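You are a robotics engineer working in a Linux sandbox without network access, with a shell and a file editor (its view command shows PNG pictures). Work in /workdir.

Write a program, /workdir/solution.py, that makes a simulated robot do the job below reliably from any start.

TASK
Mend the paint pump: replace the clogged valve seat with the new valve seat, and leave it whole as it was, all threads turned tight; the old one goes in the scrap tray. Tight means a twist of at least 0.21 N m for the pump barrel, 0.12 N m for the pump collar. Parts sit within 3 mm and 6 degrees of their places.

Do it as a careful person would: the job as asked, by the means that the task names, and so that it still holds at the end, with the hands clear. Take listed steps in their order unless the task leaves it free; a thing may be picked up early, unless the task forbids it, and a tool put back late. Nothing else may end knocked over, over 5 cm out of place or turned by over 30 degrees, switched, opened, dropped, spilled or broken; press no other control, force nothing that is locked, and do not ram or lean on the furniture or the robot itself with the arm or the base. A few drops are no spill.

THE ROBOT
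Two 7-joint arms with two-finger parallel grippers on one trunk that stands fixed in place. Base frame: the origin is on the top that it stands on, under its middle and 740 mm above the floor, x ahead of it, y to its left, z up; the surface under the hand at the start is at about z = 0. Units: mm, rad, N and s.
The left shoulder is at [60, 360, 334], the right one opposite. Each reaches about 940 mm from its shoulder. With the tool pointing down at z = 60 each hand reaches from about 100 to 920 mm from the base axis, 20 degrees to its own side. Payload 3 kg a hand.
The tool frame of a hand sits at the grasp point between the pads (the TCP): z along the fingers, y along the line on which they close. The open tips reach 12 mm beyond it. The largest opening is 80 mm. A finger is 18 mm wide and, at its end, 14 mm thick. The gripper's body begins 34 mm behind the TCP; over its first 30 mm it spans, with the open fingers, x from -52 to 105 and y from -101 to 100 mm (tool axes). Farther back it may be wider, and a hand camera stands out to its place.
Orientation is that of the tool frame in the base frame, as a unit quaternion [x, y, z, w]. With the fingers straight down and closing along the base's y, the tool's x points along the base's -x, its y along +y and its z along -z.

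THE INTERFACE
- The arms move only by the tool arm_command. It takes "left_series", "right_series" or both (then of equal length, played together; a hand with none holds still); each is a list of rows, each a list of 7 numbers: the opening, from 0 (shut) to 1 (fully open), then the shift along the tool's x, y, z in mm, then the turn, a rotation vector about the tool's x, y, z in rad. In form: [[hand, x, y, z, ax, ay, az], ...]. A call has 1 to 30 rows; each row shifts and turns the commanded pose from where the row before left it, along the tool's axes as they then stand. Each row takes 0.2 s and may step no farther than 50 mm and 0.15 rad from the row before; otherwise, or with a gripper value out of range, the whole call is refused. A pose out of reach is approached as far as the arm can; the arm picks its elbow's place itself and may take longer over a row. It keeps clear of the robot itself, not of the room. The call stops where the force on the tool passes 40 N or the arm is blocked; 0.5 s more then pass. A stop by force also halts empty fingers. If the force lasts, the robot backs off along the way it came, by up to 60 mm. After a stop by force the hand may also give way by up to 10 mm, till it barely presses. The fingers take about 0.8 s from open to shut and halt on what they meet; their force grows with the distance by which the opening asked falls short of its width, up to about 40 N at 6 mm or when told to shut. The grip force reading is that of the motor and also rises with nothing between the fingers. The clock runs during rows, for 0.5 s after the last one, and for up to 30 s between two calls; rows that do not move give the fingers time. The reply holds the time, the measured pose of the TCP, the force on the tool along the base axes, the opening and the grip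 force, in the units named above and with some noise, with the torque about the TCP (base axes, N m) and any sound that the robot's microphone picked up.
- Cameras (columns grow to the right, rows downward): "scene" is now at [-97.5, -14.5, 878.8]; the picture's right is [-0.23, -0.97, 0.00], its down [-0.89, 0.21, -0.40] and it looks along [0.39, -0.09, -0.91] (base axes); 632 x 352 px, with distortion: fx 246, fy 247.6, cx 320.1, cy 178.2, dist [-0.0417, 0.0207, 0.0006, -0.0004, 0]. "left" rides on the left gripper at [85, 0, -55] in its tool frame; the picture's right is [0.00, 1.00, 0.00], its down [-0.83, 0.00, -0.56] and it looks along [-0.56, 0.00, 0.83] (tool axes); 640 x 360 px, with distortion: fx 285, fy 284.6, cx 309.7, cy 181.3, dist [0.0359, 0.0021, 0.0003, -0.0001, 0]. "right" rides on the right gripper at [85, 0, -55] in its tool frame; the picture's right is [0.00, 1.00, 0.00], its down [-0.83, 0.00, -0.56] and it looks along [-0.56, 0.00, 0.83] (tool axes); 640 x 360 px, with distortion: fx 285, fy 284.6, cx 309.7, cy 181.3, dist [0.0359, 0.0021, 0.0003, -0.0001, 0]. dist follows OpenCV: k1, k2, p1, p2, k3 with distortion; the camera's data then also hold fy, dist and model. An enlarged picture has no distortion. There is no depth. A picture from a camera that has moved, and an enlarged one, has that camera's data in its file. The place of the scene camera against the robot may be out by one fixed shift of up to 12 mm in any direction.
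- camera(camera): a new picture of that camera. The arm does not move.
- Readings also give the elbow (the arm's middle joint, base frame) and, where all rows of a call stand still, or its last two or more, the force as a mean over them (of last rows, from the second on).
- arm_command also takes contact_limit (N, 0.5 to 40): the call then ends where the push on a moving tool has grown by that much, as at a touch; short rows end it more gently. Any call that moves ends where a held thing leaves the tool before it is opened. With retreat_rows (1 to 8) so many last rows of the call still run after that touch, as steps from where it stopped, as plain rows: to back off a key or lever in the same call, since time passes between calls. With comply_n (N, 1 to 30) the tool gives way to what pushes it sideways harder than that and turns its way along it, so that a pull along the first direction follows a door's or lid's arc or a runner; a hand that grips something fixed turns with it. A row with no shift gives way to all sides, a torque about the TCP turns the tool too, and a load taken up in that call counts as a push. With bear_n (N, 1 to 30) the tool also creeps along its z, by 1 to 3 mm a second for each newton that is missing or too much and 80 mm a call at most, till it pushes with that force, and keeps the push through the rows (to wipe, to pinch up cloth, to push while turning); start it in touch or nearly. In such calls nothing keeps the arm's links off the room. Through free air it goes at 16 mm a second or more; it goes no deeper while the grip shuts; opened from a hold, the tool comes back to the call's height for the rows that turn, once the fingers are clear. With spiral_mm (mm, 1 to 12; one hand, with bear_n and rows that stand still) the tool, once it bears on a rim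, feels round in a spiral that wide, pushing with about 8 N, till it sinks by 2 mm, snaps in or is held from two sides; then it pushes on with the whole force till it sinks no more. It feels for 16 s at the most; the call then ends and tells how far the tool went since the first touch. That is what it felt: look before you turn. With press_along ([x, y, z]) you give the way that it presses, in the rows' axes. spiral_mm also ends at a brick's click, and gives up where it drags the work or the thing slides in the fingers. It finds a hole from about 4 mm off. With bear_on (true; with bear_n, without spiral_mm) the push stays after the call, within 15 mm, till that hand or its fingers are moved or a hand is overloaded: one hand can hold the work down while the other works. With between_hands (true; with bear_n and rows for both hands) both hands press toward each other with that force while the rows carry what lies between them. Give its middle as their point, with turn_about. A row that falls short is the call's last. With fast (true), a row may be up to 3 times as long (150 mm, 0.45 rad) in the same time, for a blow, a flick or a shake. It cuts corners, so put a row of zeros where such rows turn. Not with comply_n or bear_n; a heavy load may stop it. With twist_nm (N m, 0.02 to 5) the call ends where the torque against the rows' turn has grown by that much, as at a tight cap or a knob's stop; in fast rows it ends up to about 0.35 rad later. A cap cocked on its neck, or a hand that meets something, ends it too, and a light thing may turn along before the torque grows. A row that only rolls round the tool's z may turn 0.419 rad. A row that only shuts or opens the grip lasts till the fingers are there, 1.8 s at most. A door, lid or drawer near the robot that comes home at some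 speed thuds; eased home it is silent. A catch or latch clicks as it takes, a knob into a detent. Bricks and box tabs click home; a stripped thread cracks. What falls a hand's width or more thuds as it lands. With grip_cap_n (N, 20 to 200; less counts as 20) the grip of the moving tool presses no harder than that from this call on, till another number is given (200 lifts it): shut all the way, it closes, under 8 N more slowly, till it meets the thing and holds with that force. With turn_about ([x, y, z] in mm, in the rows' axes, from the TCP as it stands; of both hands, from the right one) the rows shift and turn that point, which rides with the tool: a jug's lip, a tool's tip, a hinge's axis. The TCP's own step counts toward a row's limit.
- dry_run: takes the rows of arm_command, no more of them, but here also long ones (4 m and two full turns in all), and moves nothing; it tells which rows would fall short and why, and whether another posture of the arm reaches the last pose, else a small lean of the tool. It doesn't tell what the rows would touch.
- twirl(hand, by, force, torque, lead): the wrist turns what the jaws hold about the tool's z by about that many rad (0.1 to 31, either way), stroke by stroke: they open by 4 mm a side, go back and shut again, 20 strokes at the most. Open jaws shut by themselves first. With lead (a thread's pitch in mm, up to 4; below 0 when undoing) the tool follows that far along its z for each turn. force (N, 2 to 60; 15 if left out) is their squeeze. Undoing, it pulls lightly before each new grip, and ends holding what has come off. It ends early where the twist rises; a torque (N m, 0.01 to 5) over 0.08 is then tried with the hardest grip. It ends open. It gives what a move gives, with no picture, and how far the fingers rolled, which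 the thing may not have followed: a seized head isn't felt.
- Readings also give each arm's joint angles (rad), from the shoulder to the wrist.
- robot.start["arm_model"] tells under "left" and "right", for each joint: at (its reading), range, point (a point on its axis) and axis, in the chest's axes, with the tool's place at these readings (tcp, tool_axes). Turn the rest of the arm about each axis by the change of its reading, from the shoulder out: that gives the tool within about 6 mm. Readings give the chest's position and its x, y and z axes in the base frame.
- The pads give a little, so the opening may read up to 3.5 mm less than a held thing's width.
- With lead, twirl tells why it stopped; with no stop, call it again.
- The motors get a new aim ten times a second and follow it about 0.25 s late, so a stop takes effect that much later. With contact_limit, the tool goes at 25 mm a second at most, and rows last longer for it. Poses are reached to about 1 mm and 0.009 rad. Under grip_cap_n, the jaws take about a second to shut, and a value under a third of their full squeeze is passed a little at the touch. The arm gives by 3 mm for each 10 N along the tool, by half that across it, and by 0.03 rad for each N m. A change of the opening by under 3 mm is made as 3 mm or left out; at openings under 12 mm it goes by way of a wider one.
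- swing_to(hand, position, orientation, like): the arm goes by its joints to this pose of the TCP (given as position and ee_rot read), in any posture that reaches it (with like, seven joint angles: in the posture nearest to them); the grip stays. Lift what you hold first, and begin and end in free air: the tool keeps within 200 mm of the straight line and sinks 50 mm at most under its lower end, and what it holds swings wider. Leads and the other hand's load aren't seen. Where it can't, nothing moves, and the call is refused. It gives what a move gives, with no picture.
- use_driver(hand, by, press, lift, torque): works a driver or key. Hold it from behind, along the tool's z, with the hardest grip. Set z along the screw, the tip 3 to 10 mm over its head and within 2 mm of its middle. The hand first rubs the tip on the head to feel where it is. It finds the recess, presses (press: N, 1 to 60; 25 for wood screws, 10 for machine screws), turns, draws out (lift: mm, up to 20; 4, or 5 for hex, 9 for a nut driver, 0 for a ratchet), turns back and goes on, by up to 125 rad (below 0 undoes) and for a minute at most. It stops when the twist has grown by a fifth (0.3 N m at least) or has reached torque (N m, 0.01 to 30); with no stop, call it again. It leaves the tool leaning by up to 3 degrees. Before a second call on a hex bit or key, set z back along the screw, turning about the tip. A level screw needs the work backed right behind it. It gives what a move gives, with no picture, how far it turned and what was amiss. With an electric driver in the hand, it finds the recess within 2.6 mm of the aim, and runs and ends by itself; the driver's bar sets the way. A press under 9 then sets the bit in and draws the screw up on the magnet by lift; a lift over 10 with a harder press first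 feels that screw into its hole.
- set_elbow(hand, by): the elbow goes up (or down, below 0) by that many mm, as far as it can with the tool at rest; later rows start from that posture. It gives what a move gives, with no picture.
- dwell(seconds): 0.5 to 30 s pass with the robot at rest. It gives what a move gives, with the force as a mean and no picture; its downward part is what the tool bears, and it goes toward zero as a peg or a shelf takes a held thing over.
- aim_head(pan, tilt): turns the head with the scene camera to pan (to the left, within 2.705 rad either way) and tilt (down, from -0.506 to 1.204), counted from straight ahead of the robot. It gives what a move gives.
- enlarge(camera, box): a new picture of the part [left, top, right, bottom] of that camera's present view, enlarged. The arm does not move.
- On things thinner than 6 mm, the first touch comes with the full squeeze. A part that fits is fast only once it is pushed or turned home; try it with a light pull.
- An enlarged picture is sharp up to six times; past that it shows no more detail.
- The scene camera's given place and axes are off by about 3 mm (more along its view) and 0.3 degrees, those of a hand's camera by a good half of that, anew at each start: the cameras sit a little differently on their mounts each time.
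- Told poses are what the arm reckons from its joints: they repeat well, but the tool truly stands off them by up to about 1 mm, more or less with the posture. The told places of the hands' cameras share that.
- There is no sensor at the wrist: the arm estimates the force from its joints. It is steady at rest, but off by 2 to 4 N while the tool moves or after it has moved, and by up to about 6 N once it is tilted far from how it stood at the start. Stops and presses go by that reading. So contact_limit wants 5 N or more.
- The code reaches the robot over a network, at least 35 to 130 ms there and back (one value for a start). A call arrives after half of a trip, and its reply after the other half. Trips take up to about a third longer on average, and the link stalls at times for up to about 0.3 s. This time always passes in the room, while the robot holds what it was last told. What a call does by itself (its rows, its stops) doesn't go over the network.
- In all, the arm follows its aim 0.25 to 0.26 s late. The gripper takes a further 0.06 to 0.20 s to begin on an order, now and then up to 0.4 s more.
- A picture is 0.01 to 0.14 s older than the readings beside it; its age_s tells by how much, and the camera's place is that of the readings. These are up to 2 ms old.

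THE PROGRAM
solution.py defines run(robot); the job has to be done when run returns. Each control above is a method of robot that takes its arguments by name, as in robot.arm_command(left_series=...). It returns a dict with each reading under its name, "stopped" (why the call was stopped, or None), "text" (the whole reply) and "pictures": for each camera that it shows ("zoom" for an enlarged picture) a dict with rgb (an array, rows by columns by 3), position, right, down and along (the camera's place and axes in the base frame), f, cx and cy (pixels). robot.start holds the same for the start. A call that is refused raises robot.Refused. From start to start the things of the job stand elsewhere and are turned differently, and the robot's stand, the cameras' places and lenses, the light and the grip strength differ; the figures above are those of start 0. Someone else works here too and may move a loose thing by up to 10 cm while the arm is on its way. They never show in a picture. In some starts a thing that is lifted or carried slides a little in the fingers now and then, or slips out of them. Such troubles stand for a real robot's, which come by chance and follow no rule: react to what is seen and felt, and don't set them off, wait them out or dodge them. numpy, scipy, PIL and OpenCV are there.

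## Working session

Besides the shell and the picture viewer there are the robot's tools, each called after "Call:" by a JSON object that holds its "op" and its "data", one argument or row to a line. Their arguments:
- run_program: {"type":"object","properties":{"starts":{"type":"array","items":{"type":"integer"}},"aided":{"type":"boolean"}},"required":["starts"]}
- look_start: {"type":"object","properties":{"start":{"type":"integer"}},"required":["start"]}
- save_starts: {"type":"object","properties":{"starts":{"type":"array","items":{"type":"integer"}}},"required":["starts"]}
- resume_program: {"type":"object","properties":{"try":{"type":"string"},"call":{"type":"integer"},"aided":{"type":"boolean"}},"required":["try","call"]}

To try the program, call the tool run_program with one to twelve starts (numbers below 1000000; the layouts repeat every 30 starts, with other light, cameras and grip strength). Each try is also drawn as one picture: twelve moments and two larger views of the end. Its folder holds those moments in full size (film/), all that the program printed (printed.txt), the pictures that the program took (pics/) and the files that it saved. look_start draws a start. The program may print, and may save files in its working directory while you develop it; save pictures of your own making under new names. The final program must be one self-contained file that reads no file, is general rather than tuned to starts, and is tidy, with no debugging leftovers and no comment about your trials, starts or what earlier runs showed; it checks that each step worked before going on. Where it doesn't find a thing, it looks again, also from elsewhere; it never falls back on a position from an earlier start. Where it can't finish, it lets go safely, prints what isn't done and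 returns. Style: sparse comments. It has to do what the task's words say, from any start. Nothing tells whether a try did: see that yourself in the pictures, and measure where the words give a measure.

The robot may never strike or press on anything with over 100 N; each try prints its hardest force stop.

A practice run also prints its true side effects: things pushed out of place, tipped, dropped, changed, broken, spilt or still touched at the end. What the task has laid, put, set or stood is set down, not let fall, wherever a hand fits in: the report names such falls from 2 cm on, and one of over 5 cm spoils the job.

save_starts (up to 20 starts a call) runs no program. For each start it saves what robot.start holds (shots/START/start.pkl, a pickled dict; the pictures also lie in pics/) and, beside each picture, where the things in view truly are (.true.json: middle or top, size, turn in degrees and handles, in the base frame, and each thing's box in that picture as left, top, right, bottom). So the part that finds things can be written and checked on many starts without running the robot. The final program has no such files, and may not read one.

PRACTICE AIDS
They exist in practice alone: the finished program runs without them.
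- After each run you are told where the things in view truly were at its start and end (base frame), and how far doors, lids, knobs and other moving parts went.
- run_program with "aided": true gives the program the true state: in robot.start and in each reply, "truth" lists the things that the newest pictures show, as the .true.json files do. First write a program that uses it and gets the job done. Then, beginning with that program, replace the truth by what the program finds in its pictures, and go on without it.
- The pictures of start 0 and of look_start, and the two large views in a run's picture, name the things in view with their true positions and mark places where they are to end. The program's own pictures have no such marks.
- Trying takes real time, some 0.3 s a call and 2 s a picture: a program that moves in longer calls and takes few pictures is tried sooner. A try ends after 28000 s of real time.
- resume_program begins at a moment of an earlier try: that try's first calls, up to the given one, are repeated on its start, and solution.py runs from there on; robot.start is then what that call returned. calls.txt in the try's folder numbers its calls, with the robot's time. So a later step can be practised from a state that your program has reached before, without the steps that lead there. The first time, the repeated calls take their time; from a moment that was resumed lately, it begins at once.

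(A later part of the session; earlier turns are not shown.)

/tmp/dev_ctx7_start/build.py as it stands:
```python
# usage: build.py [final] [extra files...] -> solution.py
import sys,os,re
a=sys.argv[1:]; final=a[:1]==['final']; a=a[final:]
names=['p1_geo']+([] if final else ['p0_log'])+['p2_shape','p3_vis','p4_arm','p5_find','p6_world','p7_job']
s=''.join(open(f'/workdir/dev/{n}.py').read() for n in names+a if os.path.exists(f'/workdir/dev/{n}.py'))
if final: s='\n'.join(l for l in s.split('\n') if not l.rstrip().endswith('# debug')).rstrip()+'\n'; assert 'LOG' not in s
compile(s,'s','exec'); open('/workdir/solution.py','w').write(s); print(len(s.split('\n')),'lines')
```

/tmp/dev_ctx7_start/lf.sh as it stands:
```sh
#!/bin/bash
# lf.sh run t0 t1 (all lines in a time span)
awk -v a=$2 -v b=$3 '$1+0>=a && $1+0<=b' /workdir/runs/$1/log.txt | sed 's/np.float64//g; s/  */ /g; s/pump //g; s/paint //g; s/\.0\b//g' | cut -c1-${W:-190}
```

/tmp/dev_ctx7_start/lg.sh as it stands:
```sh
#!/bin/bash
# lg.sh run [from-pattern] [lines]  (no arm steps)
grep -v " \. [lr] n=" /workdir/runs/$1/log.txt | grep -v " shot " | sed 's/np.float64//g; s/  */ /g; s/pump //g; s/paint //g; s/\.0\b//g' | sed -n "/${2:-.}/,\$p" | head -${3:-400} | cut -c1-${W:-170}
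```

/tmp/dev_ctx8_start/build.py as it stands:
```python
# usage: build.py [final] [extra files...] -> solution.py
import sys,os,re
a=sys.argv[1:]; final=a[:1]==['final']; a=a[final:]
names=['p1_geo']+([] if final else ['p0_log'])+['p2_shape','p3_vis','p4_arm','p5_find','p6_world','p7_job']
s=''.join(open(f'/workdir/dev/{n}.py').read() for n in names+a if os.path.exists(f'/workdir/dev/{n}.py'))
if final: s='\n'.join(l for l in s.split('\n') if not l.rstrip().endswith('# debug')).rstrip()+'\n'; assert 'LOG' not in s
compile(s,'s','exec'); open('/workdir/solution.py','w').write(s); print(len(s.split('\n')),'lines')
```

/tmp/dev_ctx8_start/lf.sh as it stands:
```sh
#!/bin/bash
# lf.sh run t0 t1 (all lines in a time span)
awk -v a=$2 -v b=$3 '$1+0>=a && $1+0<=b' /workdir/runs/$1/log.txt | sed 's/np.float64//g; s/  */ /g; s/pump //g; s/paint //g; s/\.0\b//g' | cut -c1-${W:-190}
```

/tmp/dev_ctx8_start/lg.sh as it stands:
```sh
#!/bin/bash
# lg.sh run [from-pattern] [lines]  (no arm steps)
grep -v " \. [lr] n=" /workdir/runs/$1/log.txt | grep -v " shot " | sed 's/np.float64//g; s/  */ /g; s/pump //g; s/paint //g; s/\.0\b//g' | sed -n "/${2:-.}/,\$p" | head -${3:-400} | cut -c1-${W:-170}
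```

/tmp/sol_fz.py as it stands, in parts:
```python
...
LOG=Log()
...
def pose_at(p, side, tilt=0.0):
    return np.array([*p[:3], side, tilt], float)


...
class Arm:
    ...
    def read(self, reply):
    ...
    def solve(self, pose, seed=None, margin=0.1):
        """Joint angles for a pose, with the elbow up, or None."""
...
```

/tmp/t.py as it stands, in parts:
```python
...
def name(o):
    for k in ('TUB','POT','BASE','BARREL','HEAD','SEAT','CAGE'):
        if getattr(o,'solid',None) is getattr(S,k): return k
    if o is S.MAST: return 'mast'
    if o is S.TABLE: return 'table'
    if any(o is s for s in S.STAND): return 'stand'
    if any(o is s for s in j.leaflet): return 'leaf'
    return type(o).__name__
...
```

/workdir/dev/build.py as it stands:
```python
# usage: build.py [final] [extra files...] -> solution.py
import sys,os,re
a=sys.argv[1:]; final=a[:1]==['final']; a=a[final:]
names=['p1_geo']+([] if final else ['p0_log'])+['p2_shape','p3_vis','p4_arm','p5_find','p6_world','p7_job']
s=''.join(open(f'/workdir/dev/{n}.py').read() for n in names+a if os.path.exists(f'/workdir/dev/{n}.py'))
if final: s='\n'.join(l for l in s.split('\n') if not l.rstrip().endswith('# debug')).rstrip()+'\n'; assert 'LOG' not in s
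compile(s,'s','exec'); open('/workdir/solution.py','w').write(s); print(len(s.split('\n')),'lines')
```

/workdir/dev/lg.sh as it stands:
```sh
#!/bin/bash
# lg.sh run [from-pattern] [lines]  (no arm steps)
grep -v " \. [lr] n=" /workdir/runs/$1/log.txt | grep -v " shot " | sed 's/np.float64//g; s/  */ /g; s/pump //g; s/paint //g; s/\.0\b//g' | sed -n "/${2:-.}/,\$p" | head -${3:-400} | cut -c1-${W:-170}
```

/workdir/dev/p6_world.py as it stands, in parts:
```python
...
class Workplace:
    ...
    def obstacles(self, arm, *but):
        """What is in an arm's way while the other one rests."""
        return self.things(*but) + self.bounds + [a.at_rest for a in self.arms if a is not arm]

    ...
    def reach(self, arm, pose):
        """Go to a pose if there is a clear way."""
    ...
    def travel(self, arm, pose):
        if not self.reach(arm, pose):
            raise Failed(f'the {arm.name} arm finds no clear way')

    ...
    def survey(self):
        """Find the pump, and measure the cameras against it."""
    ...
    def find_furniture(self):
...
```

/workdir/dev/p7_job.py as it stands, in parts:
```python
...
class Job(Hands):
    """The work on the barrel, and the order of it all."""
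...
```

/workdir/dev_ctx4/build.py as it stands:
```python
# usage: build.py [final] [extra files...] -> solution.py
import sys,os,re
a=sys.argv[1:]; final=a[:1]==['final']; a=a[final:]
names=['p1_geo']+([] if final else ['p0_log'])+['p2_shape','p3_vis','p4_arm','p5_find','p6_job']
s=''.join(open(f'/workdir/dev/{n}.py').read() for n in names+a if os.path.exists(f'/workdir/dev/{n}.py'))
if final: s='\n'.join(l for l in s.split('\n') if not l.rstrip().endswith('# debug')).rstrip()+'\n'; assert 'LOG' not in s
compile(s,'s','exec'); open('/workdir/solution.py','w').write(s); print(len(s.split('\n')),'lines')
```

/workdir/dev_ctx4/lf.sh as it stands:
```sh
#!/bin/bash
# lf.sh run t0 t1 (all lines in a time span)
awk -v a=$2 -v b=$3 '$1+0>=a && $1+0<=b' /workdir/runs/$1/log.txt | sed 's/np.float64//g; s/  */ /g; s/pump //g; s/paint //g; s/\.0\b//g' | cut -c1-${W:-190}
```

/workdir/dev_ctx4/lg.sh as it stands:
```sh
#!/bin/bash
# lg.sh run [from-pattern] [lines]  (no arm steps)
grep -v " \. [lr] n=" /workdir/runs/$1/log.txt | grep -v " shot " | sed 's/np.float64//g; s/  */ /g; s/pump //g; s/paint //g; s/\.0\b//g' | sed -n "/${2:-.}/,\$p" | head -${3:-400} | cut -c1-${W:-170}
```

View /workdir/runs/039_start63/film.png

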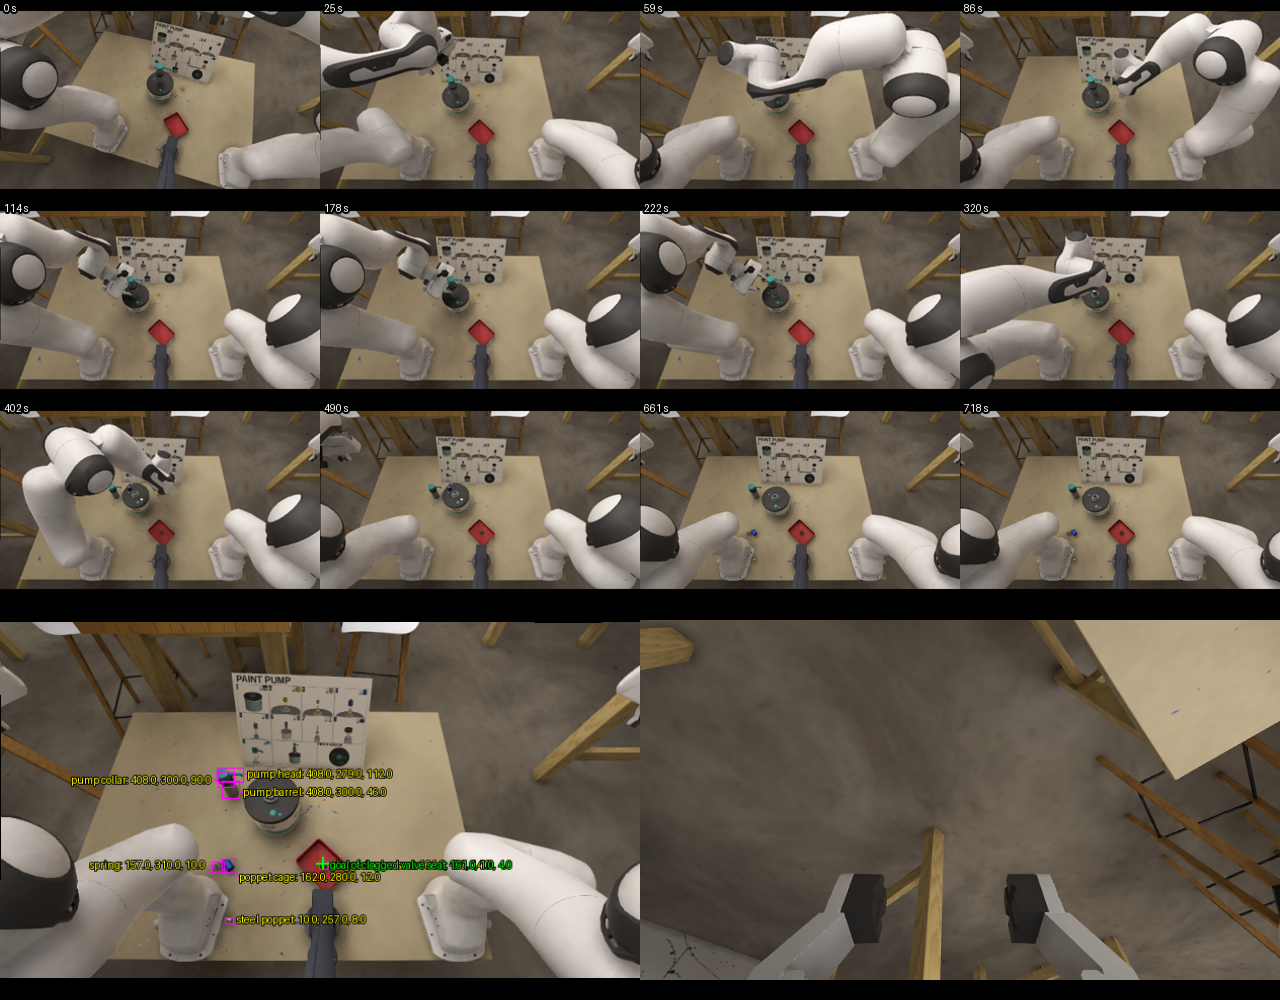

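```bash
cd /workdir; for r in 67 69; do for t in $(grep "PLAN tub" runs/039_start$r/log.txt | awk '{print $1}'); do dev/lf.sh 039_start$r $(python3 -c "print($t+9,$t+26)") | grep -v shot | cut -c1-150; echo; done; done; W=210 dev/lg.sh 039_start69 "cannot be stood" 45
```

```text
 625 . l n=17 p=[350. 100. 149.4] s=[-0.1 -0.3] w=30.7 f=[-4.4 9.3 0.3] tz=-0.03 q3=0.44 ['stops so far: 1, the hardest at 42 N']
 626.8 . l n=1 p=[350.2 100. 149.6] s=[-0.1 -0.3] w=44.5 f=[ 0.1 1. -0.2] tz=-0.08 q3=0.44 ['stops so far: 1, the hardest at 42 N']
 628.3 . l n=5 p=[350.3 99.6 194.1] s=[-0.1 -0.3] w=44.5 f=[ 0.5 0.7 -0.3] tz=-0.1 q3=0.42 ['stops so far: 1, the hardest at 42 N']
 628.3 tub [349.83 100.99] 0.82 [('tub', [350, 100, 72], -90, 0)]
 628.3 TROUBLE the barrel cannot be stood on the table ['mend:2087', 'put_on_barrel:1981', 'move_barrel:1964']
 635.5 . l n=9 p=[349.8 99.6 278.3] s=[-0.1 -0.3] w=44.5 f=[ 0.5 0.8 -0.9] tz=-0.11 q3=0.37 {'contact_limit': 20} ['stops so far: 1, the hardest at 42
 638.1 . l n=6 p=[350.8 99.4 330.4] s=[-0.1 -0.3] w=44.5 f=[ 0.1 0.6 -0.2] tz=-0.08 q3=0.35 {'contact_limit': 20} ['stops so far: 1, the hardest at 42

 664.8 . l n=1 p=[350. 100.1 149.2] s=[0.1 0.1] w=30.7 f=[-0.2 0.8 1.1] tz=-0.24 q3=0.46 ['stops so far: 1, the hardest at 42 N']
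 668.8 . l n=17 p=[350.1 149.9 149.2] s=[0. 0.] w=30.7 f=[-5.7 3.1 -0.4] tz=0.21 q3=0.39 ['stops so far: 1, the hardest at 42 N']
 670.1 . l n=1 p=[350.5 149.8 149.6] s=[0. 0.] w=44.5 f=[-0.4 1. -0.1] tz=0.07 q3=0.39 ['stops so far: 1, the hardest at 42 N']
 671.7 . l n=5 p=[350.1 149.4 194.3] s=[0.1 0. ] w=44.5 f=[-0.1 1. -0.9] tz=0.03 q3=0.36 ['stops so far: 1, the hardest at 42 N']
 671.7 tub [349.89 151.01] 0.8 [('tub', [350, 150, 72], -90, 0)]
 674.3 . l n=2 p=[389.5 190.2 229.3] s=[0. 0.1] w=44.5 f=[-0.8 1.7 -0.1] tz=0.02 q3=0.26 ['stops so far: 1, the hardest at 42 N']
 674.3 PLAN cag l [0. 0. 0.]
 676.3 . l n=1 p=[389.3 189.9 229. ] s=[0. 0.] w=38.7 f=[-0.8 1.8 -0.2] tz=0.03 q3=0.27 ['stops so far: 1, the hardest at 42 N']
 676.3 follow [-0.07 -0.1 0. ] 0.87
 676.3 take cage [388.83 189.26 141.5 ] True [('poppet cage', [389, 188, 142], -90, 0)]

 755.9 . l n=17 p=[349.9 100.3 149.8] s=[0.2 0.2] w=30.7 f=[-4.9 8.1 0.9] tz=0 q3=0.52 ['stops so far: 1, the hardest at 42 N']
 757.3 . l n=1 p=[350. 100.7 149.8] s=[0.1 0.1] w=44.5 f=[-0.8 0.7 0.5] tz=-0.05 q3=0.52 ['stops so far: 1, the hardest at 42 N']
 758.8 . l n=5 p=[349.7 99.2 193.2] s=[0.2 0.2] w=44.5 f=[-0.1 1.1 -0.6] tz=-0.06 q3=0.49 ['stops so far: 1, the hardest at 42 N']
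 758.8 tub [350.13 101.73] 0.8 [('tub', [350, 101, 72], -89, 0)]
 758.8 TROUBLE the barrel cannot be stood on the table ['mend:2087', 'put_on_barrel:1981', 'move_barrel:1964']
 766 . l n=9 p=[350. 98.8 278.4] s=[0.2 0.1] w=44.5 f=[ 1. 1.1 -0.7] tz=-0.08 q3=0.43 {'contact_limit': 20} ['stops so far: 1, the hardest at 42 N']
 768.6 . l n=6 p=[350.6 98.8 329.5] s=[0.2 0.2] w=44.5 f=[ 1. 0.3 -0.1] tz=0.02 q3=0.40 {'contact_limit': 20} ['stops so far: 1, the hardest at 42 N']

 794.5 . l n=1 p=[350.1 101.2 149.1] s=[-0.2 0.1] w=44.5 f=[1. 0.9 0.4] tz=-0.12 q3=0.53 ['stops so far: 1, the hardest at 42 N']
 796.4 . l n=1 p=[350.2 101.2 149.1] s=[-0.2 0.1] w=30.7 f=[1.2 0.7 0.8] tz=-0.03 q3=0.53 ['stops so far: 1, the hardest at 42 N']
 800.2 . l n=16 p=[348.5 149. 149.8] s=[ 0.2 -0.1] w=30.7 f=[ -0.1 1.3 -19.4] tz=0.06 q3=0.46 ['stops so far: 1, the hardest at 42 N']
 801.1 . l n=1 p=[349.8 148.7 149.3] s=[ 0.2 -0.1] w=44.5 f=[-0.5 1.3 -0.9] tz=0.06 q3=0.46 ['stops so far: 1, the hardest at 42 N']
 802.7 . l n=5 p=[349.1 148.6 194.6] s=[ 0.2 -0.1] w=44.5 f=[ 0.4 1.7 -0.7] tz=0.1 q3=0.43 ['stops so far: 1, the hardest at 42 N']
 802.7 tub [347.92 149.8 ] 0.81 [('tub', [348, 149, 72], -89, 0)]
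 805.2 . l n=2 p=[387.1 188.9 228.8] s=[0.1 0.1] w=44.5 f=[ 0. -0.9 -0.3] tz=-0.1 q3=0.32 ['stops so far: 1, the hardest at 42 N']
 805.2 PLAN cag l [0. 0. 0.]
 807.2 . l n=1 p=[386.9 188.5 228.5] s=[-0.2 -0. ] w=38.7 f=[-0.2 -0.7 -0.2] tz=-0.11 q3=0.32 ['stops so far: 1, the hardest at 42 N']
 807.2 follow [-0.48 0.06 0. ] 0.89
 807.2 take cage [386.25 188.38 141.5 ] True [('poppet cage', [386, 187, 142], -89, 0)]

 888.2 . l n=1 p=[347.8 149.1 148.8] s=[-0.3 0.1] w=30.7 f=[-0.4 -2.7 1.5] tz=0.13 q3=0.47 ['stops so far: 1, the hardest at 42 N']
 892.1 . l n=17 p=[349.9 100.6 149. ] s=[0.2 0.1] w=30.7 f=[ 0.4 0. -18.5] tz=-0.1 q3=0.55 ['stops so far: 1, the hardest at 42 N']
 893.1 . l n=1 p=[350.9 100.2 149. ] s=[0.2 0.1] w=44.5 f=[0.5 0.5 0.8] tz=-0.19 q3=0.55 ['stops so far: 1, the hardest at 42 N']
 894.6 . l n=5 p=[350.5 100.2 194.1] s=[0.2 0.1] w=44.5 f=[ 1.2 0.2 -0.5] tz=-0.03 q3=0.51 ['stops so far: 1, the hardest at 42 N']
 894.6 tub [350.14 100.48] 0.8 [('tub', [350, 100, 72], -88, 0)]
 894.6 TROUBLE the barrel cannot be stood on the table ['mend:2087', 'put_on_barrel:1981', 'move_barrel:1964']
 901.8 . l n=9 p=[350.7 100. 278.2] s=[0.2 0.1] w=44.5 f=[0.3 0.4 0. ] tz=-0.06 q3=0.45 {'contact_limit': 20} ['stops so far: 1, the hardest at 42 N']
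 904.4 . l n=6 p=[350.9 100.4 330.4] s=[0.2 0.1] w=44.5 f=[-0.4 -0.2 -0.8] tz=-0.19 q3=0.41 {'contact_limit': 20} ['stops so far: 1, the hardest at 42

 933.3 . l n=17 p=[349.5 149.1 149.1] s=[0. 0.] w=30.7 f=[-3.8 3.1 0.4] tz=-0.04 q3=0.48 ['stops so far: 1, the hardest at 42 N']
 935 . l n=1 p=[349.9 149. 149.4] s=[0. 0.] w=44.5 f=[ 0.3 0.6 -0.2] tz=0.05 q3=0.48 ['stops so far: 1, the hardest at 42 N']
 936.6 . l n=5 p=[349.5 148.9 193.8] s=[0. 0.] w=44.5 f=[ 0.4 0. -0.1] tz=0.04 q3=0.44 ['stops so far: 1, the hardest at 42 N']
 936.6 tub [349.81 149.89] 0.81 [('tub', [350, 149, 72], -88, 0)]
 939.1 . l n=2 p=[388.2 188.6 229. ] s=[-0.1 0.2] w=44.5 f=[ 0.5 -0.5 -0.6] tz=0.02 q3=0.34 ['stops so far: 1, the hardest at 42 N']
 939.1 PLAN cag l [0. 0. 0.]
 941.1 . l n=1 p=[388.3 188.4 229.4] s=[-0.1 0.1] w=38.7 f=[ 0.4 -0.3 -0.5] tz=-0.02 q3=0.34 ['stops so far: 1, the hardest at 42 N']
 941.1 follow [-0.59 0.76 0. ] 0.9
 941.1 take cage [387.57 188.74 141.5 ] True [('poppet cage', [387, 188, 142], -89, 0)]
 946.2 . l n=17 p=[388. 188.3 149.8] s=[-0. 0.1] w=38.7 f=[ 0.9 -0.4 -0.5] tz=-0.03 q3=0.39 {'contact_limit': 12} ['stops so far: 1, the hardest at 42

1031.6 . l n=17 p=[350.3 99.8 149.4] s=[-0.1 -0.3] w=30.7 f=[-0.6 3.2 0. ] tz=-0.09 q3=0.58 ['stops so far: 1, the hardest at 42 N']
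1032.6 . l n=1 p=[350. 99.3 149.1] s=[-0.1 -0.3] w=44.5 f=[-0.2 0.2 0. ] tz=0.01 q3=0.58 ['stops so far: 1, the hardest at 42 N']
1034.1 . l n=5 p=[349.6 99.2 193.9] s=[-0.1 -0.3] w=44.5 f=[ 0.4 0.3 -1.5] tz=-0.04 q3=0.54 ['stops so far: 1, the hardest at 42 N']
1034.1 tub [350.7 100.75] 0.82 [('tub', [351, 100, 72], -88, 0)]
1034.1 TROUBLE the barrel cannot be stood on the table ['mend:2087', 'put_on_barrel:1981', 'move_barrel:1964']
1041.3 . l n=9 p=[349.2 99.8 278.8] s=[-0.1 -0.3] w=44.5 f=[ 0.9 0.6 -0.9] tz=-0.01 q3=0.47 {'contact_limit': 20} ['stops so far: 1, the hardest at 42
1043.9 . l n=6 p=[350. 100.1 329.9] s=[ 0. -0.3] w=44.5 f=[-0.5 0.5 -0.4] tz=0.02 q3=0.45 {'contact_limit': 20} ['stops so far: 1, the hardest at 42 N

 643.6 . l n=1 p=[350.3 101.6 149.3] s=[-0.2 -0.1] w=45.4 f=[-2.3 0.2 3.6] tz=0.09 q3=0.41 
 645.4 . l n=1 p=[350. 100.8 149.1] s=[-0.2 -0.1] w=45.4 f=[-1.8 0.3 4.1] tz=0.1 q3=0.41 
 647.2 . l n=1 p=[351.3 100.6 148.9] s=[-0.2 -0.1] w=45.4 f=[-1.6 1. 5.2] tz=0.1 q3=0.41 
 649.4 . l n=1 p=[351.2 99.8 148.1] s=[-0.2 -0.1] w=30.6 f=[-0.5 -3.5 3.4] tz=0.12 q3=0.41 
 655.9 . l n=30 p=[275.2 25.8 153.5] s=[0.3 0.2] w=30.6 f=[ -0.3 1.2 -15.8] tz=0.14 q3=0.57 
 656.9 . l n=2 p=[275.6 24.4 148.8] s=[-0.2 0.1] w=30.6 f=[-3.1 4.3 -6.8] tz=0.03 q3=0.57 
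 657.9 . l n=1 p=[275.8 24. 148.7] s=[-0.2 -0.1] w=44.6 f=[-0.8 1.5 3.3] tz=0.16 q3=0.57 
 659.4 . l n=5 p=[275.4 23.8 193.5] s=[-0.2 -0.1] w=44.6 f=[1.1 0.4 1.8] tz=0.17 q3=0.55 
 659.4 tub [274.82 26.13] 0.78 [('tub', [274, 26, 72], -89, 0)]
 659.4 TROUBLE the cage cannot be stood up ['mend:2085', 'insert:1689', 'stand_up:1653']

 659.4 TROUBLE the cage cannot be stood up ['mend:2085', 'insert:1689', 'stand_up:1653']
 674.4 leaflet (array([ 493., -250., 0.]), (0.10000000000000064)) tray (array([ 291. , -181.5, 0. ]), (1.2))
 684.6 tub [275.09 26.34] 0.84 [('tub', [274, 26, 72], -89, 0)]
 684.6 stack poppet [-0.36 -0.43 0.94] 0 0.89 [('steel poppet', [274, 26, 159], -86, 0)]
 704.7 PLAN cag r [438. -17. -17.]
 706.9 follow [-0.87 -0.97 0. ] 0.8
 706.9 take cage [408.95 178.13 12.45] True [('poppet cage', [409, 179, 13], -131, 90)]
 713.2 TROUBLE the right arm was held up ['mend:2077', 'return_tub:1632', 'stand_up:1648', '<genexpr>:1648', 'set_down:1574', 'take:1473', 'settle:723', 'go:709']
 737.1 leaflet (array([ 493., -250., 0.]), (0.10000000000000064)) tray (array([ 290.25, -180.75, 0. ]), (1.2125))
 747.2 tub [274.88 26.14] 0.85 [('tub', [274, 26, 72], -89, 0)]
 747.2 stack poppet [-0.31 -0.97 0.29] 0 0.9 [('steel poppet', [274, 25, 159], -86, 0)]
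 767.4 PLAN cag r [438. -17. -17.]
 769.2 follow [-0.24 0.17 0. ] 0.79
 769.2 take cage [408.71 178.3 12.45] True [('poppet cage', [409, 179, 13], -131, 90)]
 773 TROUBLE the cage is not where it was ['mend:2077', 'return_tub:1632', 'stand_up:1648', '<genexpr>:1648', 'set_down:1574', 'take:1482']
 795.8 tuck right [-0.84 -0.63 -0. 2.36 -0. 1.41 -0.06] [ 300.06 -630.84 450.1 ]
 795.8 leaflet (array([ 493., -250., 0.]), (0.10000000000000069)) tray (array([ 291. , -181.5, 0. ]), (1.2))
 807.1 tub [275.07 26.04] 0.84 [('tub', [274, 26, 72], -89, 0)]
 807.1 stack cage [-0.37 -0.01 -0.71] 2 0 [('poppet cage', [409, 179, 13], -131, 90)]
 807.1 stack poppet [-0.8 -0.49 -0. ] 0 0.91 [('steel poppet', [273, 25, 159], -87, 0)]
 815.7 identify cage [412.46 178.71 0. ] [(90, (0.56)), (90, (0.56)), (90, (0.44)), (90, (0.33))]
 822.2 identify cage [407.89 177.76 0. ] [(90, (0.65)), (90, (0.65)), (90, (0.42)), (90, (0.27))]
 822.2 found cage [410.78 179.59 12.45] [(90, (0.65)), (90, (0.65)), (90, (0.42)), (90, (0.27)), (90, (0.26))] [('poppet cage', [409, 179, 13], -131, 90)]
 841.4 PLAN cag r [439. -17. -17.]
 843.2 follow [-2.38 -1.31 0. ] 0.78
 843.2 take cage [408.4 178.28 12.45] True [('poppet cage', [409, 179, 13], -131, 90)]
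 847.3 TROUBLE the cage is not where it was ['mend:2077', 'return_tub:1632', 'stand_up:1648', '<genexpr>:1648', 'set_down:1574', 'take:1482']
 870.5 tuck right [-0.84 -0.62 -0.01 2.36 -0.01 1.41 -0.06] [ 299.66 -630.44 449.7 ]
 870.5 leaflet (array([ 493., -250., 0.]), (0.10000000000000069)) tray (array([ 289.5 , -180.75, 0. ]), (1.2))
 881.5 tub [274.89 26.27] 0.84 [('tub', [274, 26, 72], -89, 0)]
 881.5 stack cage [-0.43 -0.04 -0.5 ] 1 0 [('poppet cage', [409, 179, 13], -131, 90)]
 881.5 stack poppet [-0.85 -0.41 0.12] 0 0.92 [('steel poppet', [273, 25, 159], -88, 0)]
 888.1 identify cage [412.46 178.71 0. ] [(90, (0.56)), (90, (0.56)), (90, (0.45)), (90, (0.33))]
 894.5 identify cage [407.86 177.76 0. ] [(90, (0.64)), (90, (0.64)), (90, (0.41)), (90, (0.26))]
 894.5 found cage [411.05 179.76 12.45] [(90, (0.64)), (90, (0.64)), (90, (0.41)), (90, (0.26)), (90, (0.26))] [('poppet cage', [409, 179, 13], -131, 90)]
 913.9 PLAN cag r [438. -17. -17.]
 915.7 follow [-2.34 -1.43 0. ] 0.79
 915.7 take cage [408.71 178.33 12.45] True [('poppet cage', [409, 179, 13], -131, 90)]
 919.6 TROUBLE the cage is not where it was ['mend:2077', 'return_tub:1632', 'stand_up:1648', '<genexpr>:1648', 'set_down:1574', 'take:1482']
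 942.8 leaflet (array([ 492.5, -249. , 0. ]), (0.0950000000000007)) tray (array([ 290.25, -180.75, 0. ]), (1.2125))
 952.5 tub [275.1 26.07] 0.83 [('tub', [274, 26, 72], -89, 0)]
 952.5 stack cage [-0.08 -0.51 -0.23] 1 0 [('poppet cage', [409, 179, 13], -131, 90)]
 952.5 stack poppet [-0.48 -0.84 0.1 ] 0 0.9 [('steel poppet', [273, 25, 159], -88, 0)]
 959.1 identify cage [412.46 178.71 0. ] [(90, (0.55)), (90, (0.55)), (90, (0.44)), (90, (0.33))]
 965.4 identify cage [407.84 177.75 0. ] [(90, (0.64)), (90, (0.64)), (90, (0.34)), (90, (0.29))]
```

```bash
cd /workdir; dev/lg.sh 039_start67 INJECT 14; echo ...; dev/lg.sh 039_start67 "insert poppet" 40 | grep -v "follow\|held\|gripped\|leaflet"; echo; dev/lg.sh 039_start61 "INJECT" 200 | grep "found\|not it\|PLAN\|TROU\|INJ"
```

```text
 284.4 INJECT swing barrel [410. 302. 114.]
 288.3 cap [ 9.22 -10.95 -0.77] 0.48 lean 10.3 [('barrel', [410, 313, 64], 58, 12), ('head', [412, 279, 125], -88, 12)]
 288.3 PLAN parking [410. 300. 0.] [70. 65.]
 290.7 cap [ 9.26 -11.01 -0.57] 0.49 lean 10.9 [('barrel', [410, 312, 64], 58, 11), ('head', [412, 279, 125], -88, 11)]
 290.7 PLAN parking [410. 300. 0.] [70. 65.]
 293 cap [ 9.3 -10.86 -0.65] 0.48 lean 10.4 [('barrel', [409, 311, 64], 58, 12), ('head', [411, 277, 125], -88, 12)]
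 296 TROUBLE the left arm was held up ['mend:2073', 'take_off_barrel:1913', 'park:1898', 'touch_down:1561', 'go:709']
 303 leaflet (array([549. , -36.5, 0. ]), (0.002500000000000512)) tray (array([ 357.5 , -178.25, 0. ]), (1.1125))
 303 PLAN parking [290. 300. 0.] [50. 65.]
 311.7 cap [ 6.49 -11.88 -0.21] 0.52 lean 6.4 [('barrel', [294, 310, 69], 36, 10), ('head', [282, 279, 131], -112, 10)]
 311.7 PLAN parking [290. 300. 0.] [50. 59.]
 314.2 cap [ -6.15 -13.17 -1.93] 0.77 lean 6.6 [('barrel', [296, 313, 81], 36, 16), ('head', [280, 277, 139], -112, 16)]
 314.2 PLAN parking [290. 300. 0.] [50. 65.]
 316.7 cap [-0.08 0.8 0.19] 0.85 lean 2.8 [('barrel', [293, 313, 93], 36, 10), ('head', [281, 282, 155], -112, 10)]
...
 537.6 insert poppet -0.1 [ -0.07 -0.01 149.9 ]
 539.9 tub [350.58 150.86] 0.82 [('tub', [350, 150, 72], -90, 0)]
 539.9 stack poppet [-0.87 -0.66 1.23] 2 0.91 [('steel poppet', [349, 149, 159], -91, 0)]
 542.5 PLAN cag l [30. 0. 0.]
 544.5 take cage [404.75 151.11 141.5 ] True [('poppet cage', [405, 150, 142], -90, 0)]
 562.8 tub [350.52 150.87] 0.79 [('tub', [350, 150, 72], -90, 0)]
 572.2 insert cage -0.4 [ 0.39 0.02 146.69]
 575.3 tub [350.23 150.76] 0.83 [('tub', [350, 150, 72], -90, 0)]
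 575.3 stack spring [ 0.13 -0.49 0.27] 1 0.79 [('spring', [350, 149, 189], -90, 0)]
 575.3 stack cage [ 0.17 -0.14 -0.14] 0 0.83 [('poppet cage', [350, 150, 165], -90, 0)]
 579.7 tub [351. 151.16] 0.81 [('tub', [350, 150, 72], -90, 0)]
 584.4 PLAN cag l [75. 0. 0.]
 586.2 tub [350.36 150.74] 0.82 [('tub', [350, 150, 72], -90, 0)]
 586.2 take cage [350.18 150.68 164.5 ] True [('poppet cage', [350, 150, 165], -90, 0)]
 607.1 set down cage 0.1
 613.3 PLAN tub l [ -1. -52.]
 615.3 tub [350.39 150.92] 0.81 [('tub', [350, 150, 72], -90, 0)]
 628.3 tub [349.83 100.99] 0.82 [('tub', [350, 100, 72], -90, 0)]
 628.3 TROUBLE the barrel cannot be stood on the table ['mend:2087', 'put_on_barrel:1981', 'move_barrel:1964']
 651.9 tub [349.78 101.18] 0.88 [('tub', [350, 100, 72], -90, 0)]
 651.9 stack poppet [-0.55 -0.33 0.27] 1 0.92 [('steel poppet', [349, 100, 159], -91, 0)]
 655 PLAN tub l [ 0. 48.]
 656.8 tub [349.98 100.84] 0.82 [('tub', [350, 100, 72], -90, 0)]
 671.7 tub [349.89 151.01] 0.8 [('tub', [350, 150, 72], -90, 0)]
 674.3 PLAN cag l [0. 0. 0.]
 676.3 take cage [388.83 189.26 141.5 ] True [('poppet cage', [389, 188, 142], -90, 0)]

 327.4 INJECT drop cage [356. 50. 190.]
 331.1 TROUBLE a part slipped from the left hand ['mend:2080', 'set_aside:1656', 'set_down:1576', 'carry:1531', 'reach:1036', 'travel:733', 'go:708', 'move:701', 'command
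 372.5 found cage [657.01 78.2 12.45] [(90, (0.76)), (90, (0.49)), (90, (0.33)), (90, (0.3)), (90, (0.24))] [('poppet cage', [656, 77, 13], 133, 90)]
 430.1 found spring [369.86 65.7 134. ] [(90, (0.58)), (90, (0.55)), (90, (0.53)), (90, (0.53)), (90, (0.52))] [('spring', [369, 66, 134], -17, 90)]
 430.1 PLAN strokes l [ 70. 150.]
 438.5 PLAN pop l [300. 0. 0.]
 471.2 PLAN old l [300. 0. 0.]
 484.7 INJECT drop old seat [ 178. -144. 191.]
 489 TROUBLE a part slipped from the left hand ['mend:2082', 'scrap:1673', 'fetch:1670', 'carry:1531', 'reach:1036', 'travel:733', 'go:708', 'move:701', 'command2:2218', 
 535.3 found old seat [ 204.27 -120.35 14. ] [(0, (0.65)), (58, (0.35)), (180, (0.35)), (112, (0.35)), (58, (0.33))] [('clogged valve seat', [203, -121, 14], -97, 0)]
 535.3 PLAN strokes l [ 70. 150.]
 553.5 PLAN new l [165. -26. -26.]
 566.6 INJECT drop new seat [136. -18. 157.]
 569.2 TROUBLE a part slipped from the left hand ['mend:2085', 'insert:1691', 'fetch:1670', 'carry:1531', 'reach:1036', 'travel:733', 'go:708', 'move:701', 'command2:2218
 615.8 found new seat [137.01 -18.15 10. ] [(0, (0.66)), (180, (0.56)), (58, (0.42)), (58, (0.41)), (58, (0.41))] [('valve seat', [137, -18, 10], -71, 0)]
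 615.8 PLAN strokes l [ 70. 150.]
 629.1 PLAN new r [150. 0. 0.]
 664.3 PLAN pop r [135. 0. 0.]
 700.4 TROUBLE the cage cannot be stood up ['mend:2085', 'insert:1689', 'stand_up:1653']
 727.6 PLAN strokes l [ 70. 150.]
 727.6 TROUBLE the cage cannot be stood up ['mend:2085', 'insert:1689', 'stand_up:1653']
 753.3 PLAN strokes l [ 70. 150.]
 753.3 TROUBLE the cage cannot be stood up ['mend:2085', 'insert:1689', 'stand_up:1653']
 780.6 PLAN strokes l [ 70. 150.]
 780.6 TROUBLE the cage cannot be stood up ['mend:2085', 'insert:1689', 'stand_up:1653']
```

```bash
cd /workdir; W=260 dev/lf.sh 039_start69 690 716 | grep -v shot;  W=260 dev/lf.sh 039_start69 765 775 | grep -v shot; dev/lg.sh 039_start67 "316.7 cap" 6; grep DRY runs/039_start67/log.txt | head -3 | cut -c1-300
```

```text
 692.9 . l n=23 p=[301. 629.9 450.4] s=[44.8 -0.1] w=44.6 f=[-1.4 0.4 4.1] tz=0.06 q3=-0.43 
 700.8 . r n=30 p=[503.4 25.4 468.9] s=[ 60.3 -14.3] w=79.9 f=[ 0.3 -0.7 -0.7] tz=0.15 q3=0.53 
 704.7 . r n=17 p=[407.9 162.9 70.9] s=[ 78.5 -17.2] w=79.9 f=[ 0. -0.7 -1. ] tz=-0.08 q3=0.39 
 704.7 PLAN cag r [438. -17. -17.]
 706.9 . r n=1 p=[407.8 162.6 71. ] s=[ 78.4 -17.2] w=52.9 f=[ 0. -0.9 -1.2] tz=0.01 q3=0.39 
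 706.9 follow [-0.87 -0.97 0. ] 0.8
 706.9 take cage [408.95 178.13 12.45] True [('poppet cage', [409, 179, 13], -131, 90)]
 711.2 . r n=13 p=[410.2 180.1 20. ] s=[ 78.3 -17.7] w=52.9 f=[ 0.2 -0.3 -0.9] tz=0.03 q3=0.31 {'contact_limit': 12} ['the right forearm leant on something, up to 21 N']
 713.2 . r n=1 p=[410.7 181.4 22.4] s=[ 78.4 -18.1] w=52.9 f=[ 0.5 -0.4 -2.2] tz=0.1 q3=0.31 ['the right forearm leant on something, up to 44 N', 'hardest press of base, trunk or arm so far: 43 N', 'stops so far: 1', 'stopped in row 1 (right hand): the arm was
 713.2 TROUBLE the right arm was held up ['mend:2077', 'return_tub:1632', 'stand_up:1648', '<genexpr>:1648', 'set_down:1574', 'take:1473', 'settle:723', 'go:709']
 767.4 . r n=17 p=[404.9 162.2 72. ] s=[ 78.5 -17.5] w=52.9 f=[-1.3 -1.3 -0.6] tz=0.07 q3=0.52 ['hardest press of base, trunk or arm so far: 43 N', 'stops so far: 1']
 767.4 PLAN cag r [438. -17. -17.]
 769.2 . r n=1 p=[405. 162.1 71.9] s=[ 78.5 -17.3] w=52.9 f=[-1.1 -1.4 -0.6] tz=0.08 q3=0.52 ['hardest press of base, trunk or arm so far: 43 N', 'stops so far: 1']
 769.2 follow [-0.24 0.17 0. ] 0.79
 769.2 take cage [408.71 178.3 12.45] True [('poppet cage', [409, 179, 13], -131, 90)]
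 773 . r n=13 p=[414.2 173.7 40.8] s=[ 78. -17.9] w=52.9 f=[-0.7 -1.3 -0.6] tz=-0.06 q3=0.42 {'contact_limit': 12} ['the right forearm leant on something, up to 45 N', 'hardest press of base, trunk or arm so far: 45 N', 'stops so far: 2', 'stopped in row 11 (r
 773 TROUBLE the cage is not where it was ['mend:2077', 'return_tub:1632', 'stand_up:1648', '<genexpr>:1648', 'set_down:1574', 'take:1482']
 316.7 cap [-0.08 0.8 0.19] 0.85 lean 2.8 [('barrel', [293, 313, 93], 36, 10), ('head', [281, 282, 155], -112, 10)]
 322.3 set down barrel 1.5
 325.2 parked [283.16 306.38 0. ] 0.45 [('barrel', [296, 319, 46], 36, 0), ('head', [287, 300, 112], -115, 0)]
 325.2 nozzle 44.081149284066406
 335.1 tub [350.57 150.9 ] 0.86 [('tub', [350, 150, 72], -90, 0)]
 335.1 stack spring [0.46 0.53 0.62] 1 0.83 [('spring', [351, 150, 189], -90, 0)]
```

```bash
cd /workdir; dev/lg.sh 039_start70 "INJECT drop new" 400 | grep "found\|not it\|PLAN\|TROU\|INJ\|take\|set down\|follow\|tuck" | head -50; dev/lg.sh 039_start65 "INJECT drop spring" 400 | grep "found\|not it\|PLAN\|TROU\|INJ\|insert\|stack" | head -40
```

```text
 611.1 INJECT drop new seat [186. -27. 168.]
 614.3 TROUBLE a part slipped from the left hand ['mend:2085', 'insert:1691', 'fetch:1670', 'carry:1531', 'reach:1036', 'travel:733', 'go:708', 'move:701', 'command2:2218
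 669.9 found new seat [ 122.29 -132.61 10. ] [(0, (0.75)), (180, (0.59)), (58, (0.43)), (58, (0.43)), (58, (0.41))] [('valve seat', [123, -131, 10], -99, 0)]
 669.9 PLAN strokes r [ 50. 140.]
 675.5 PLAN new l [ 0. 17. 17.]
 677.9 follow [ 0.1 -0.07 0. ] 0.81
 677.9 take new seat [ 122.38 -132.68 10. ] True [('valve seat', [123, -131, 10], -99, 0)]
 690.2 follow [ 0.04 -1.35 0. ] 0.73
 736.7 PLAN pop r [0. 0. 0.]
 738.8 follow [0.05 1.84 0. ] 0.79
 738.8 take poppet [162.34 135.28 133. ] True [('steel poppet', [163, 135, 133], -103, 0)]
 748.6 follow [-0.01 0.59 0. ] 0.42
 781 PLAN cag r [-22. 34. -91.]
 783.1 follow [0.99 0.03 0. ] 0.86
 783.1 take cage [236.71 91.9 138.78] True [('poppet cage', [237, 92, 139], -105, 126)]
 797.8 follow [0.5 0.59 0. ] 0.71
 817.3 set down cage 0.2
 837.7 found cage [200.14 44.21 141.5 ] [(0, (0.8)), (180, (0.4)), (90, (0.36)), (90, (0.35)), (90, (0.35))] [('poppet cage', [200, 46, 142], 4, 0)]
 855.1 PLAN cag r [90. 0. 0.]
 857.1 follow [-0.34 2.06 0. ] 0.8
 857.1 take cage [199.81 46.27 141.5 ] True [('poppet cage', [200, 46, 142], 4, 0)]
 864 follow [ 0.01 -0.05 0. ] 0.65
 891.7 PLAN spr r [353. 0. 90.]
 893.7 follow [-0.01 3.33 0. ] 0.08
 893.7 take spring [267.17 81.17 134. ] False [('spring', [375, 67, 10], -97, 90)]
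 893.7 TROUBLE the spring is not where it was ['mend:2085', 'insert:1689', 'stand_up:1648', '<genexpr>:1648', 'set_down:1574', 'take:1482']
 973.4 found spring [375.35 64.99 10.99] [(89, (0.45)), (90, (0.44)), (90, (0.42)), (90, (0.41)), (90, (0.4))] [('spring', [375, 67, 10], -97, 90)]
 973.4 PLAN strokes r [ 50. 140.]
 979.6 PLAN spr l [173. 0. -89.]
 981.6 follow [0.78 1.26 0. ] 0.41
 981.6 take spring [376.12 66.24 10.99] True [('spring', [375, 67, 10], -97, 90)]
 990.3 follow [-0.28 -0.22 0. ] 0.47
 998.6 INJECT drop spring [257. 98. 160.]
1003.1 set down spring 20.9
1003.1 TROUBLE the spring does not meet the ground where it should ['mend:2085', 'insert:1689', 'stand_up:1648', '<genexpr>:1648', 'set_down:1576', 'land:1570', 'touch_do
1015.1 TROUBLE it found no way there; nothing moved ['spot_tub:1097', 'withdraw:1031', 'swing_to_rest:739', 'call:67', '_answer:53']
1020.9 TROUBLE it found no way there; nothing moved ['spot_tub:1097', 'withdraw:1031', 'swing_to_rest:739', 'call:67', '_answer:53']
1026.8 TROUBLE it found no way there; nothing moved ['spot_tub:1097', 'withdraw:1031', 'swing_to_rest:739', 'call:67', '_answer:53']
1048.9 set down spring 0.8
1056.7 tuck left [-0.83 -0.63 -0.01 2.36 -0.01 1.41 -0.06] [300.3 630.3 450. ]
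1112.7 found spring [394.29 132.76 10. ] [(90, (0.49)), (89, (0.47)), (90, (0.47)), (90, (0.46)), (90, (0.46))] [('spring', [394, 136, 10], 135, 90)]
1112.7 PLAN strokes r [ 50. 140.]
1120.5 PLAN spr l [224. 0. 90.]
1122.5 follow [-0.56 1.01 0. ] 0.42
1122.5 take spring [393.73 133.76 10. ] True [('spring', [394, 136, 10], 135, 90)]
1131.2 follow [2.08 0.74 0. ] 0.4
1147 set down spring 1.5
1154.7 tuck left [-0.83 -0.63 -0.01 2.36 -0. 1.41 -0.06] [300.4 630.3 450.2]
1167.8 found spring [199.53 40.89 139. ] [(0, (0.67)), (90, (0.43)), (90, (0.43)), (90, (0.42)), (90, (0.42))] [('spring', [199, 43, 139], 143, 180)]
1188.4 PLAN spr r [270. 0. 0.]
 738 INJECT drop spring [350. 103. 211.]
 749.1 insert spring -0.8 [ 0.11 0.27 173.2 ]
 752.5 stack spring [-0.43 0.82 3.58] 2 0.83 [('spring', [350, 101, 189], -97, 180)]
 752.5 TROUBLE the spring does not sit right ['mend:2085', 'insert:1715']
 775 stack cage [ 0.45 -0.12 0.41] 0 0.87 [('poppet cage', [351, 101, 165], -86, 0)]
 775 PLAN strokes l [ 80. 150.]
 779.1 PLAN spr l [60. 0. 0.]
 806.2 insert spring 5.4 [ -0.26 0.3 179.46]
 818.2 insert spring 5.5 [ 0.68 0.32 179.51]
 834 insert spring 5.2 [ 0.86 0.36 179.3 ]
 846.1 insert spring 5.3 [ -0.05 -0.81 179.31]
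 854.5 insert spring 5.3 [ -0.72 0.08 179.31]
 871 insert spring 5.1 [ 0.23 -0.49 179.19]
 883 insert spring 5.3 [ 1.65 1.05 179.31]
 893.1 insert spring 5.3 [ -0.44 -0.84 179.31]
 894.5 TROUBLE the spring does not go into its place ['mend:2085', 'insert:1707']
 932.4 stack spring [-0.42 0.68 0.08] 1 0 [('spring', [388, 139, 139], -100, 180)]
 932.4 stack cage [-0.54 -0.78 0.5 ] 1 0.91 [('poppet cage', [349, 100, 165], -79, 0)]
 955.6 found spring [388.53 140.11 139. ] [(0, (0.65)), (90, (0.46)), (90, (0.43)), (90, (0.43)), (90, (0.42))] [('spring', [388, 139, 139], -100, 180)]
 955.6 PLAN strokes l [ 80. 150.]
 962.7 PLAN spr l [30. 0. 0.]
 986.1 insert spring 1.6 [ 0.58 0.04 175.7 ]
 988.8 stack spring [-0.65 0.33 -2.08] 3 0.58 [('spring', [349, 100, 189], -100, 180)]
 997.2 PLAN barrel l [82. 65.]
```

```bash
cd /workdir; grep -h " parked " runs/03[5-9]*/log.txt | awk '{for(i=1;i<=NF;i++) if($i ~ /\]$/){print $(i+1); break}}' | sort -n | awk '{a[NR]=$1} END{print NR, a[1],a[2],a[3],a[4],a[5],a[6],a[8],a[int(NR/4)],a[int(NR/2)]}'; W=240 dev/lf.sh 039_start70 1003 1016 | cut -c1-200; cat /tmp/fz_near.out /tmp/fz_any.out | grep -c " ok "; grep -h "FAIL\|ERR" /tmp/fz_near.out /tmp/fz_any.out | cut -c1-200; cat > dev/x32.py <<'E'


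def run(robot):
    job = Job(robot)
    job.survey(); job.find_furniture()
    def lift(arm, by=200):
        q, p, t = arm.joints, arm.p, LOG.t
        r = arm.read(robot.set_elbow(hand=arm.name, by=by))
        ideal = arm.solve(arm.pose)
        print(arm.name[0], q[:3], '->', arm.joints[:3], 'ideal', None if ideal is None else ideal[:3].round(2), 'dp', (arm.p - p).round(1), 'dt', round(r['time_s'] - t, 1), r['stopped'], [l[:90] for l in r['text'].split('\n') if not l.startswith(('left_','right_','chest','head pan','time_s'))])
        LOG.t = r['time_s']
    for arm in job.arms[::-1]:
        for p, side, tilt in (((410, 180, 90), 1.36, -0.3), ((200, -50, 150), 0.0, 0.0), ((300, 100, 330), 2.5, 0.5), ((250, 250, 100), -1.0, 0.3)):
            if job.reach(arm, pose_at(p, side, tilt)):
                lift(arm)
        arm.travel(arm.rest, job.obstacles(arm)); lift(arm); lift(arm)
E
python3 dev/build.py x32
```

```text
96 0.29 0.45 0.61 0.62 0.63 0.64 0.64 0.72 0.76
1003.1 . l n=30 p=[256.8 98.3 159.9] s=[-180.2 -88.9] w=19.5 f=[ 1.7 3.1 -2.8] tz=0.23 q3=1.05 {'contact_limit': 5} ["stopped in row 2 (left hand): the force on the tool changed by as much as was aske
1003.1 set down spring 20.9
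1003.1 TROUBLE the spring does not meet the ground where it should ['mend:2085', 'insert:1689', 'stand_up:1648', '<genexpr>:1648', 'set_down:1576', 'land:1570', 'touch_down:1565']
1006.7 . l n=3 p=[256.8 98.2 180.3] s=[-180.2 -88.9] w=19.5 f=[ 0.8 2.3 -4.5] tz=-0.03 q3=1.09 {'contact_limit': 20} 
1013.7 . l n=30 p=[337.5 586.1 425.4] s=[24.5 -8. ] w=19.5 f=[3. 1. 0.4] tz=-0.02 q3=2.44 
1015.1 . l n=3 p=[299.8 630. 449.7] s=[45. 0.2] w=19.4 f=[ 0.3 -0.2 -2.1] tz=-0.13 q3=2.37 
1015.1 TROUBLE it found no way there; nothing moved ['spot_tub:1097', 'withdraw:1031', 'swing_to_rest:739', 'call:67', '_answer:53']
99
143 L3 new [-254.  -11.] r254 t112 FAIL (eat cannot be stood up) (eat cannot be stood up) (eat cannot be stood up) (eat cannot be stood up) (eat cannot be stood up)  cpu 27 
2200 lines
```

Call:
{"op": "run_program", "data": {
  "starts": [70],
  "aided": true
}}

```text
start 70: the program crashed; ended at 126 s after 69 calls; force stops 0; side effects: pump head is still touched; picture: runs/040_start70/film.png
truly, at the start (base frame, mm): valve seat middle [116.0, -48.0, 10.0], turned -39.0 degrees; pump barrel middle [200.0, 100.0, 178.0], turned -90.0 degrees; pump collar middle [200.0, 100.0, 222.0], turned -90.0 degrees; pump head middle [200.0, 79.0, 270.0], turned -90.0 degrees; pump scrap top [186.0, -194.0, 4.0], turned -106.0 degrees; easel back leg middle [803.0, 301.0, 553.0], turned to -0.0 degrees (shut 0.0, open 30.0); table easel middle [816.0, 448.0, 605.0], turned 175.0 degrees; leaflet middle [451.0, -212.0, 133.0], turned -94.0 degrees
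truly, at the end (base frame, mm): valve seat middle [116.0, -48.0, 10.0], turned -39.0 degrees; pump barrel middle [200.0, 100.0, 178.0], turned -90.0 degrees; pump collar middle [200.0, 100.0, 222.0], turned -90.0 degrees; pump head middle [197.0, 79.0, 272.0], turned -85.0 degrees; pump scrap top [186.0, -194.0, 4.0], turned -106.0 degrees; paint tub middle [200.0, 100.0, 72.0], turned -90.0 degrees
truly, parts that move: easel back leg turns from 0 (shut) to 30 (open) degrees: -0 at the start, -0 to -0 on the way, -0 at the end
r [0.57 0.62 0.39] -> [0.7  0.59 0.28] ideal [0.89 0.57 0.12] dp [-0.2  0.  -0.1] dt 2.3 None ['right hand out of reach, approached as far as the arm can: row 1']
r [0.78 0.01 0.47] -> [0.78 0.01 0.47] ideal [ 1.28  0.01 -0.03] dp [0. 0. 0.] dt 2.0 None ['right hand out of reach, approached as far as the arm can: row 1']
Traceback (most recent call last):
  File "solution.py", line 2197, in run
    if job.reach(arm, pose_at(p, side, tilt)):
       ~~~~~~~~~^^^^^^^^^^^^^^^^^^^^^^^^^^^^^
  File "solution.py", line 1036, in reach
    there = arm.travel(pose, self.obstacles(arm))
  File "solution.py", line 733, in travel
    self.go(*path)
    ~~~~~~~^^^^^^^
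  File "solution.py", line 709, in go
    raise Failed(f'the {self.name} arm was held up')
<run_path>.Failed: the right arm was held up
```

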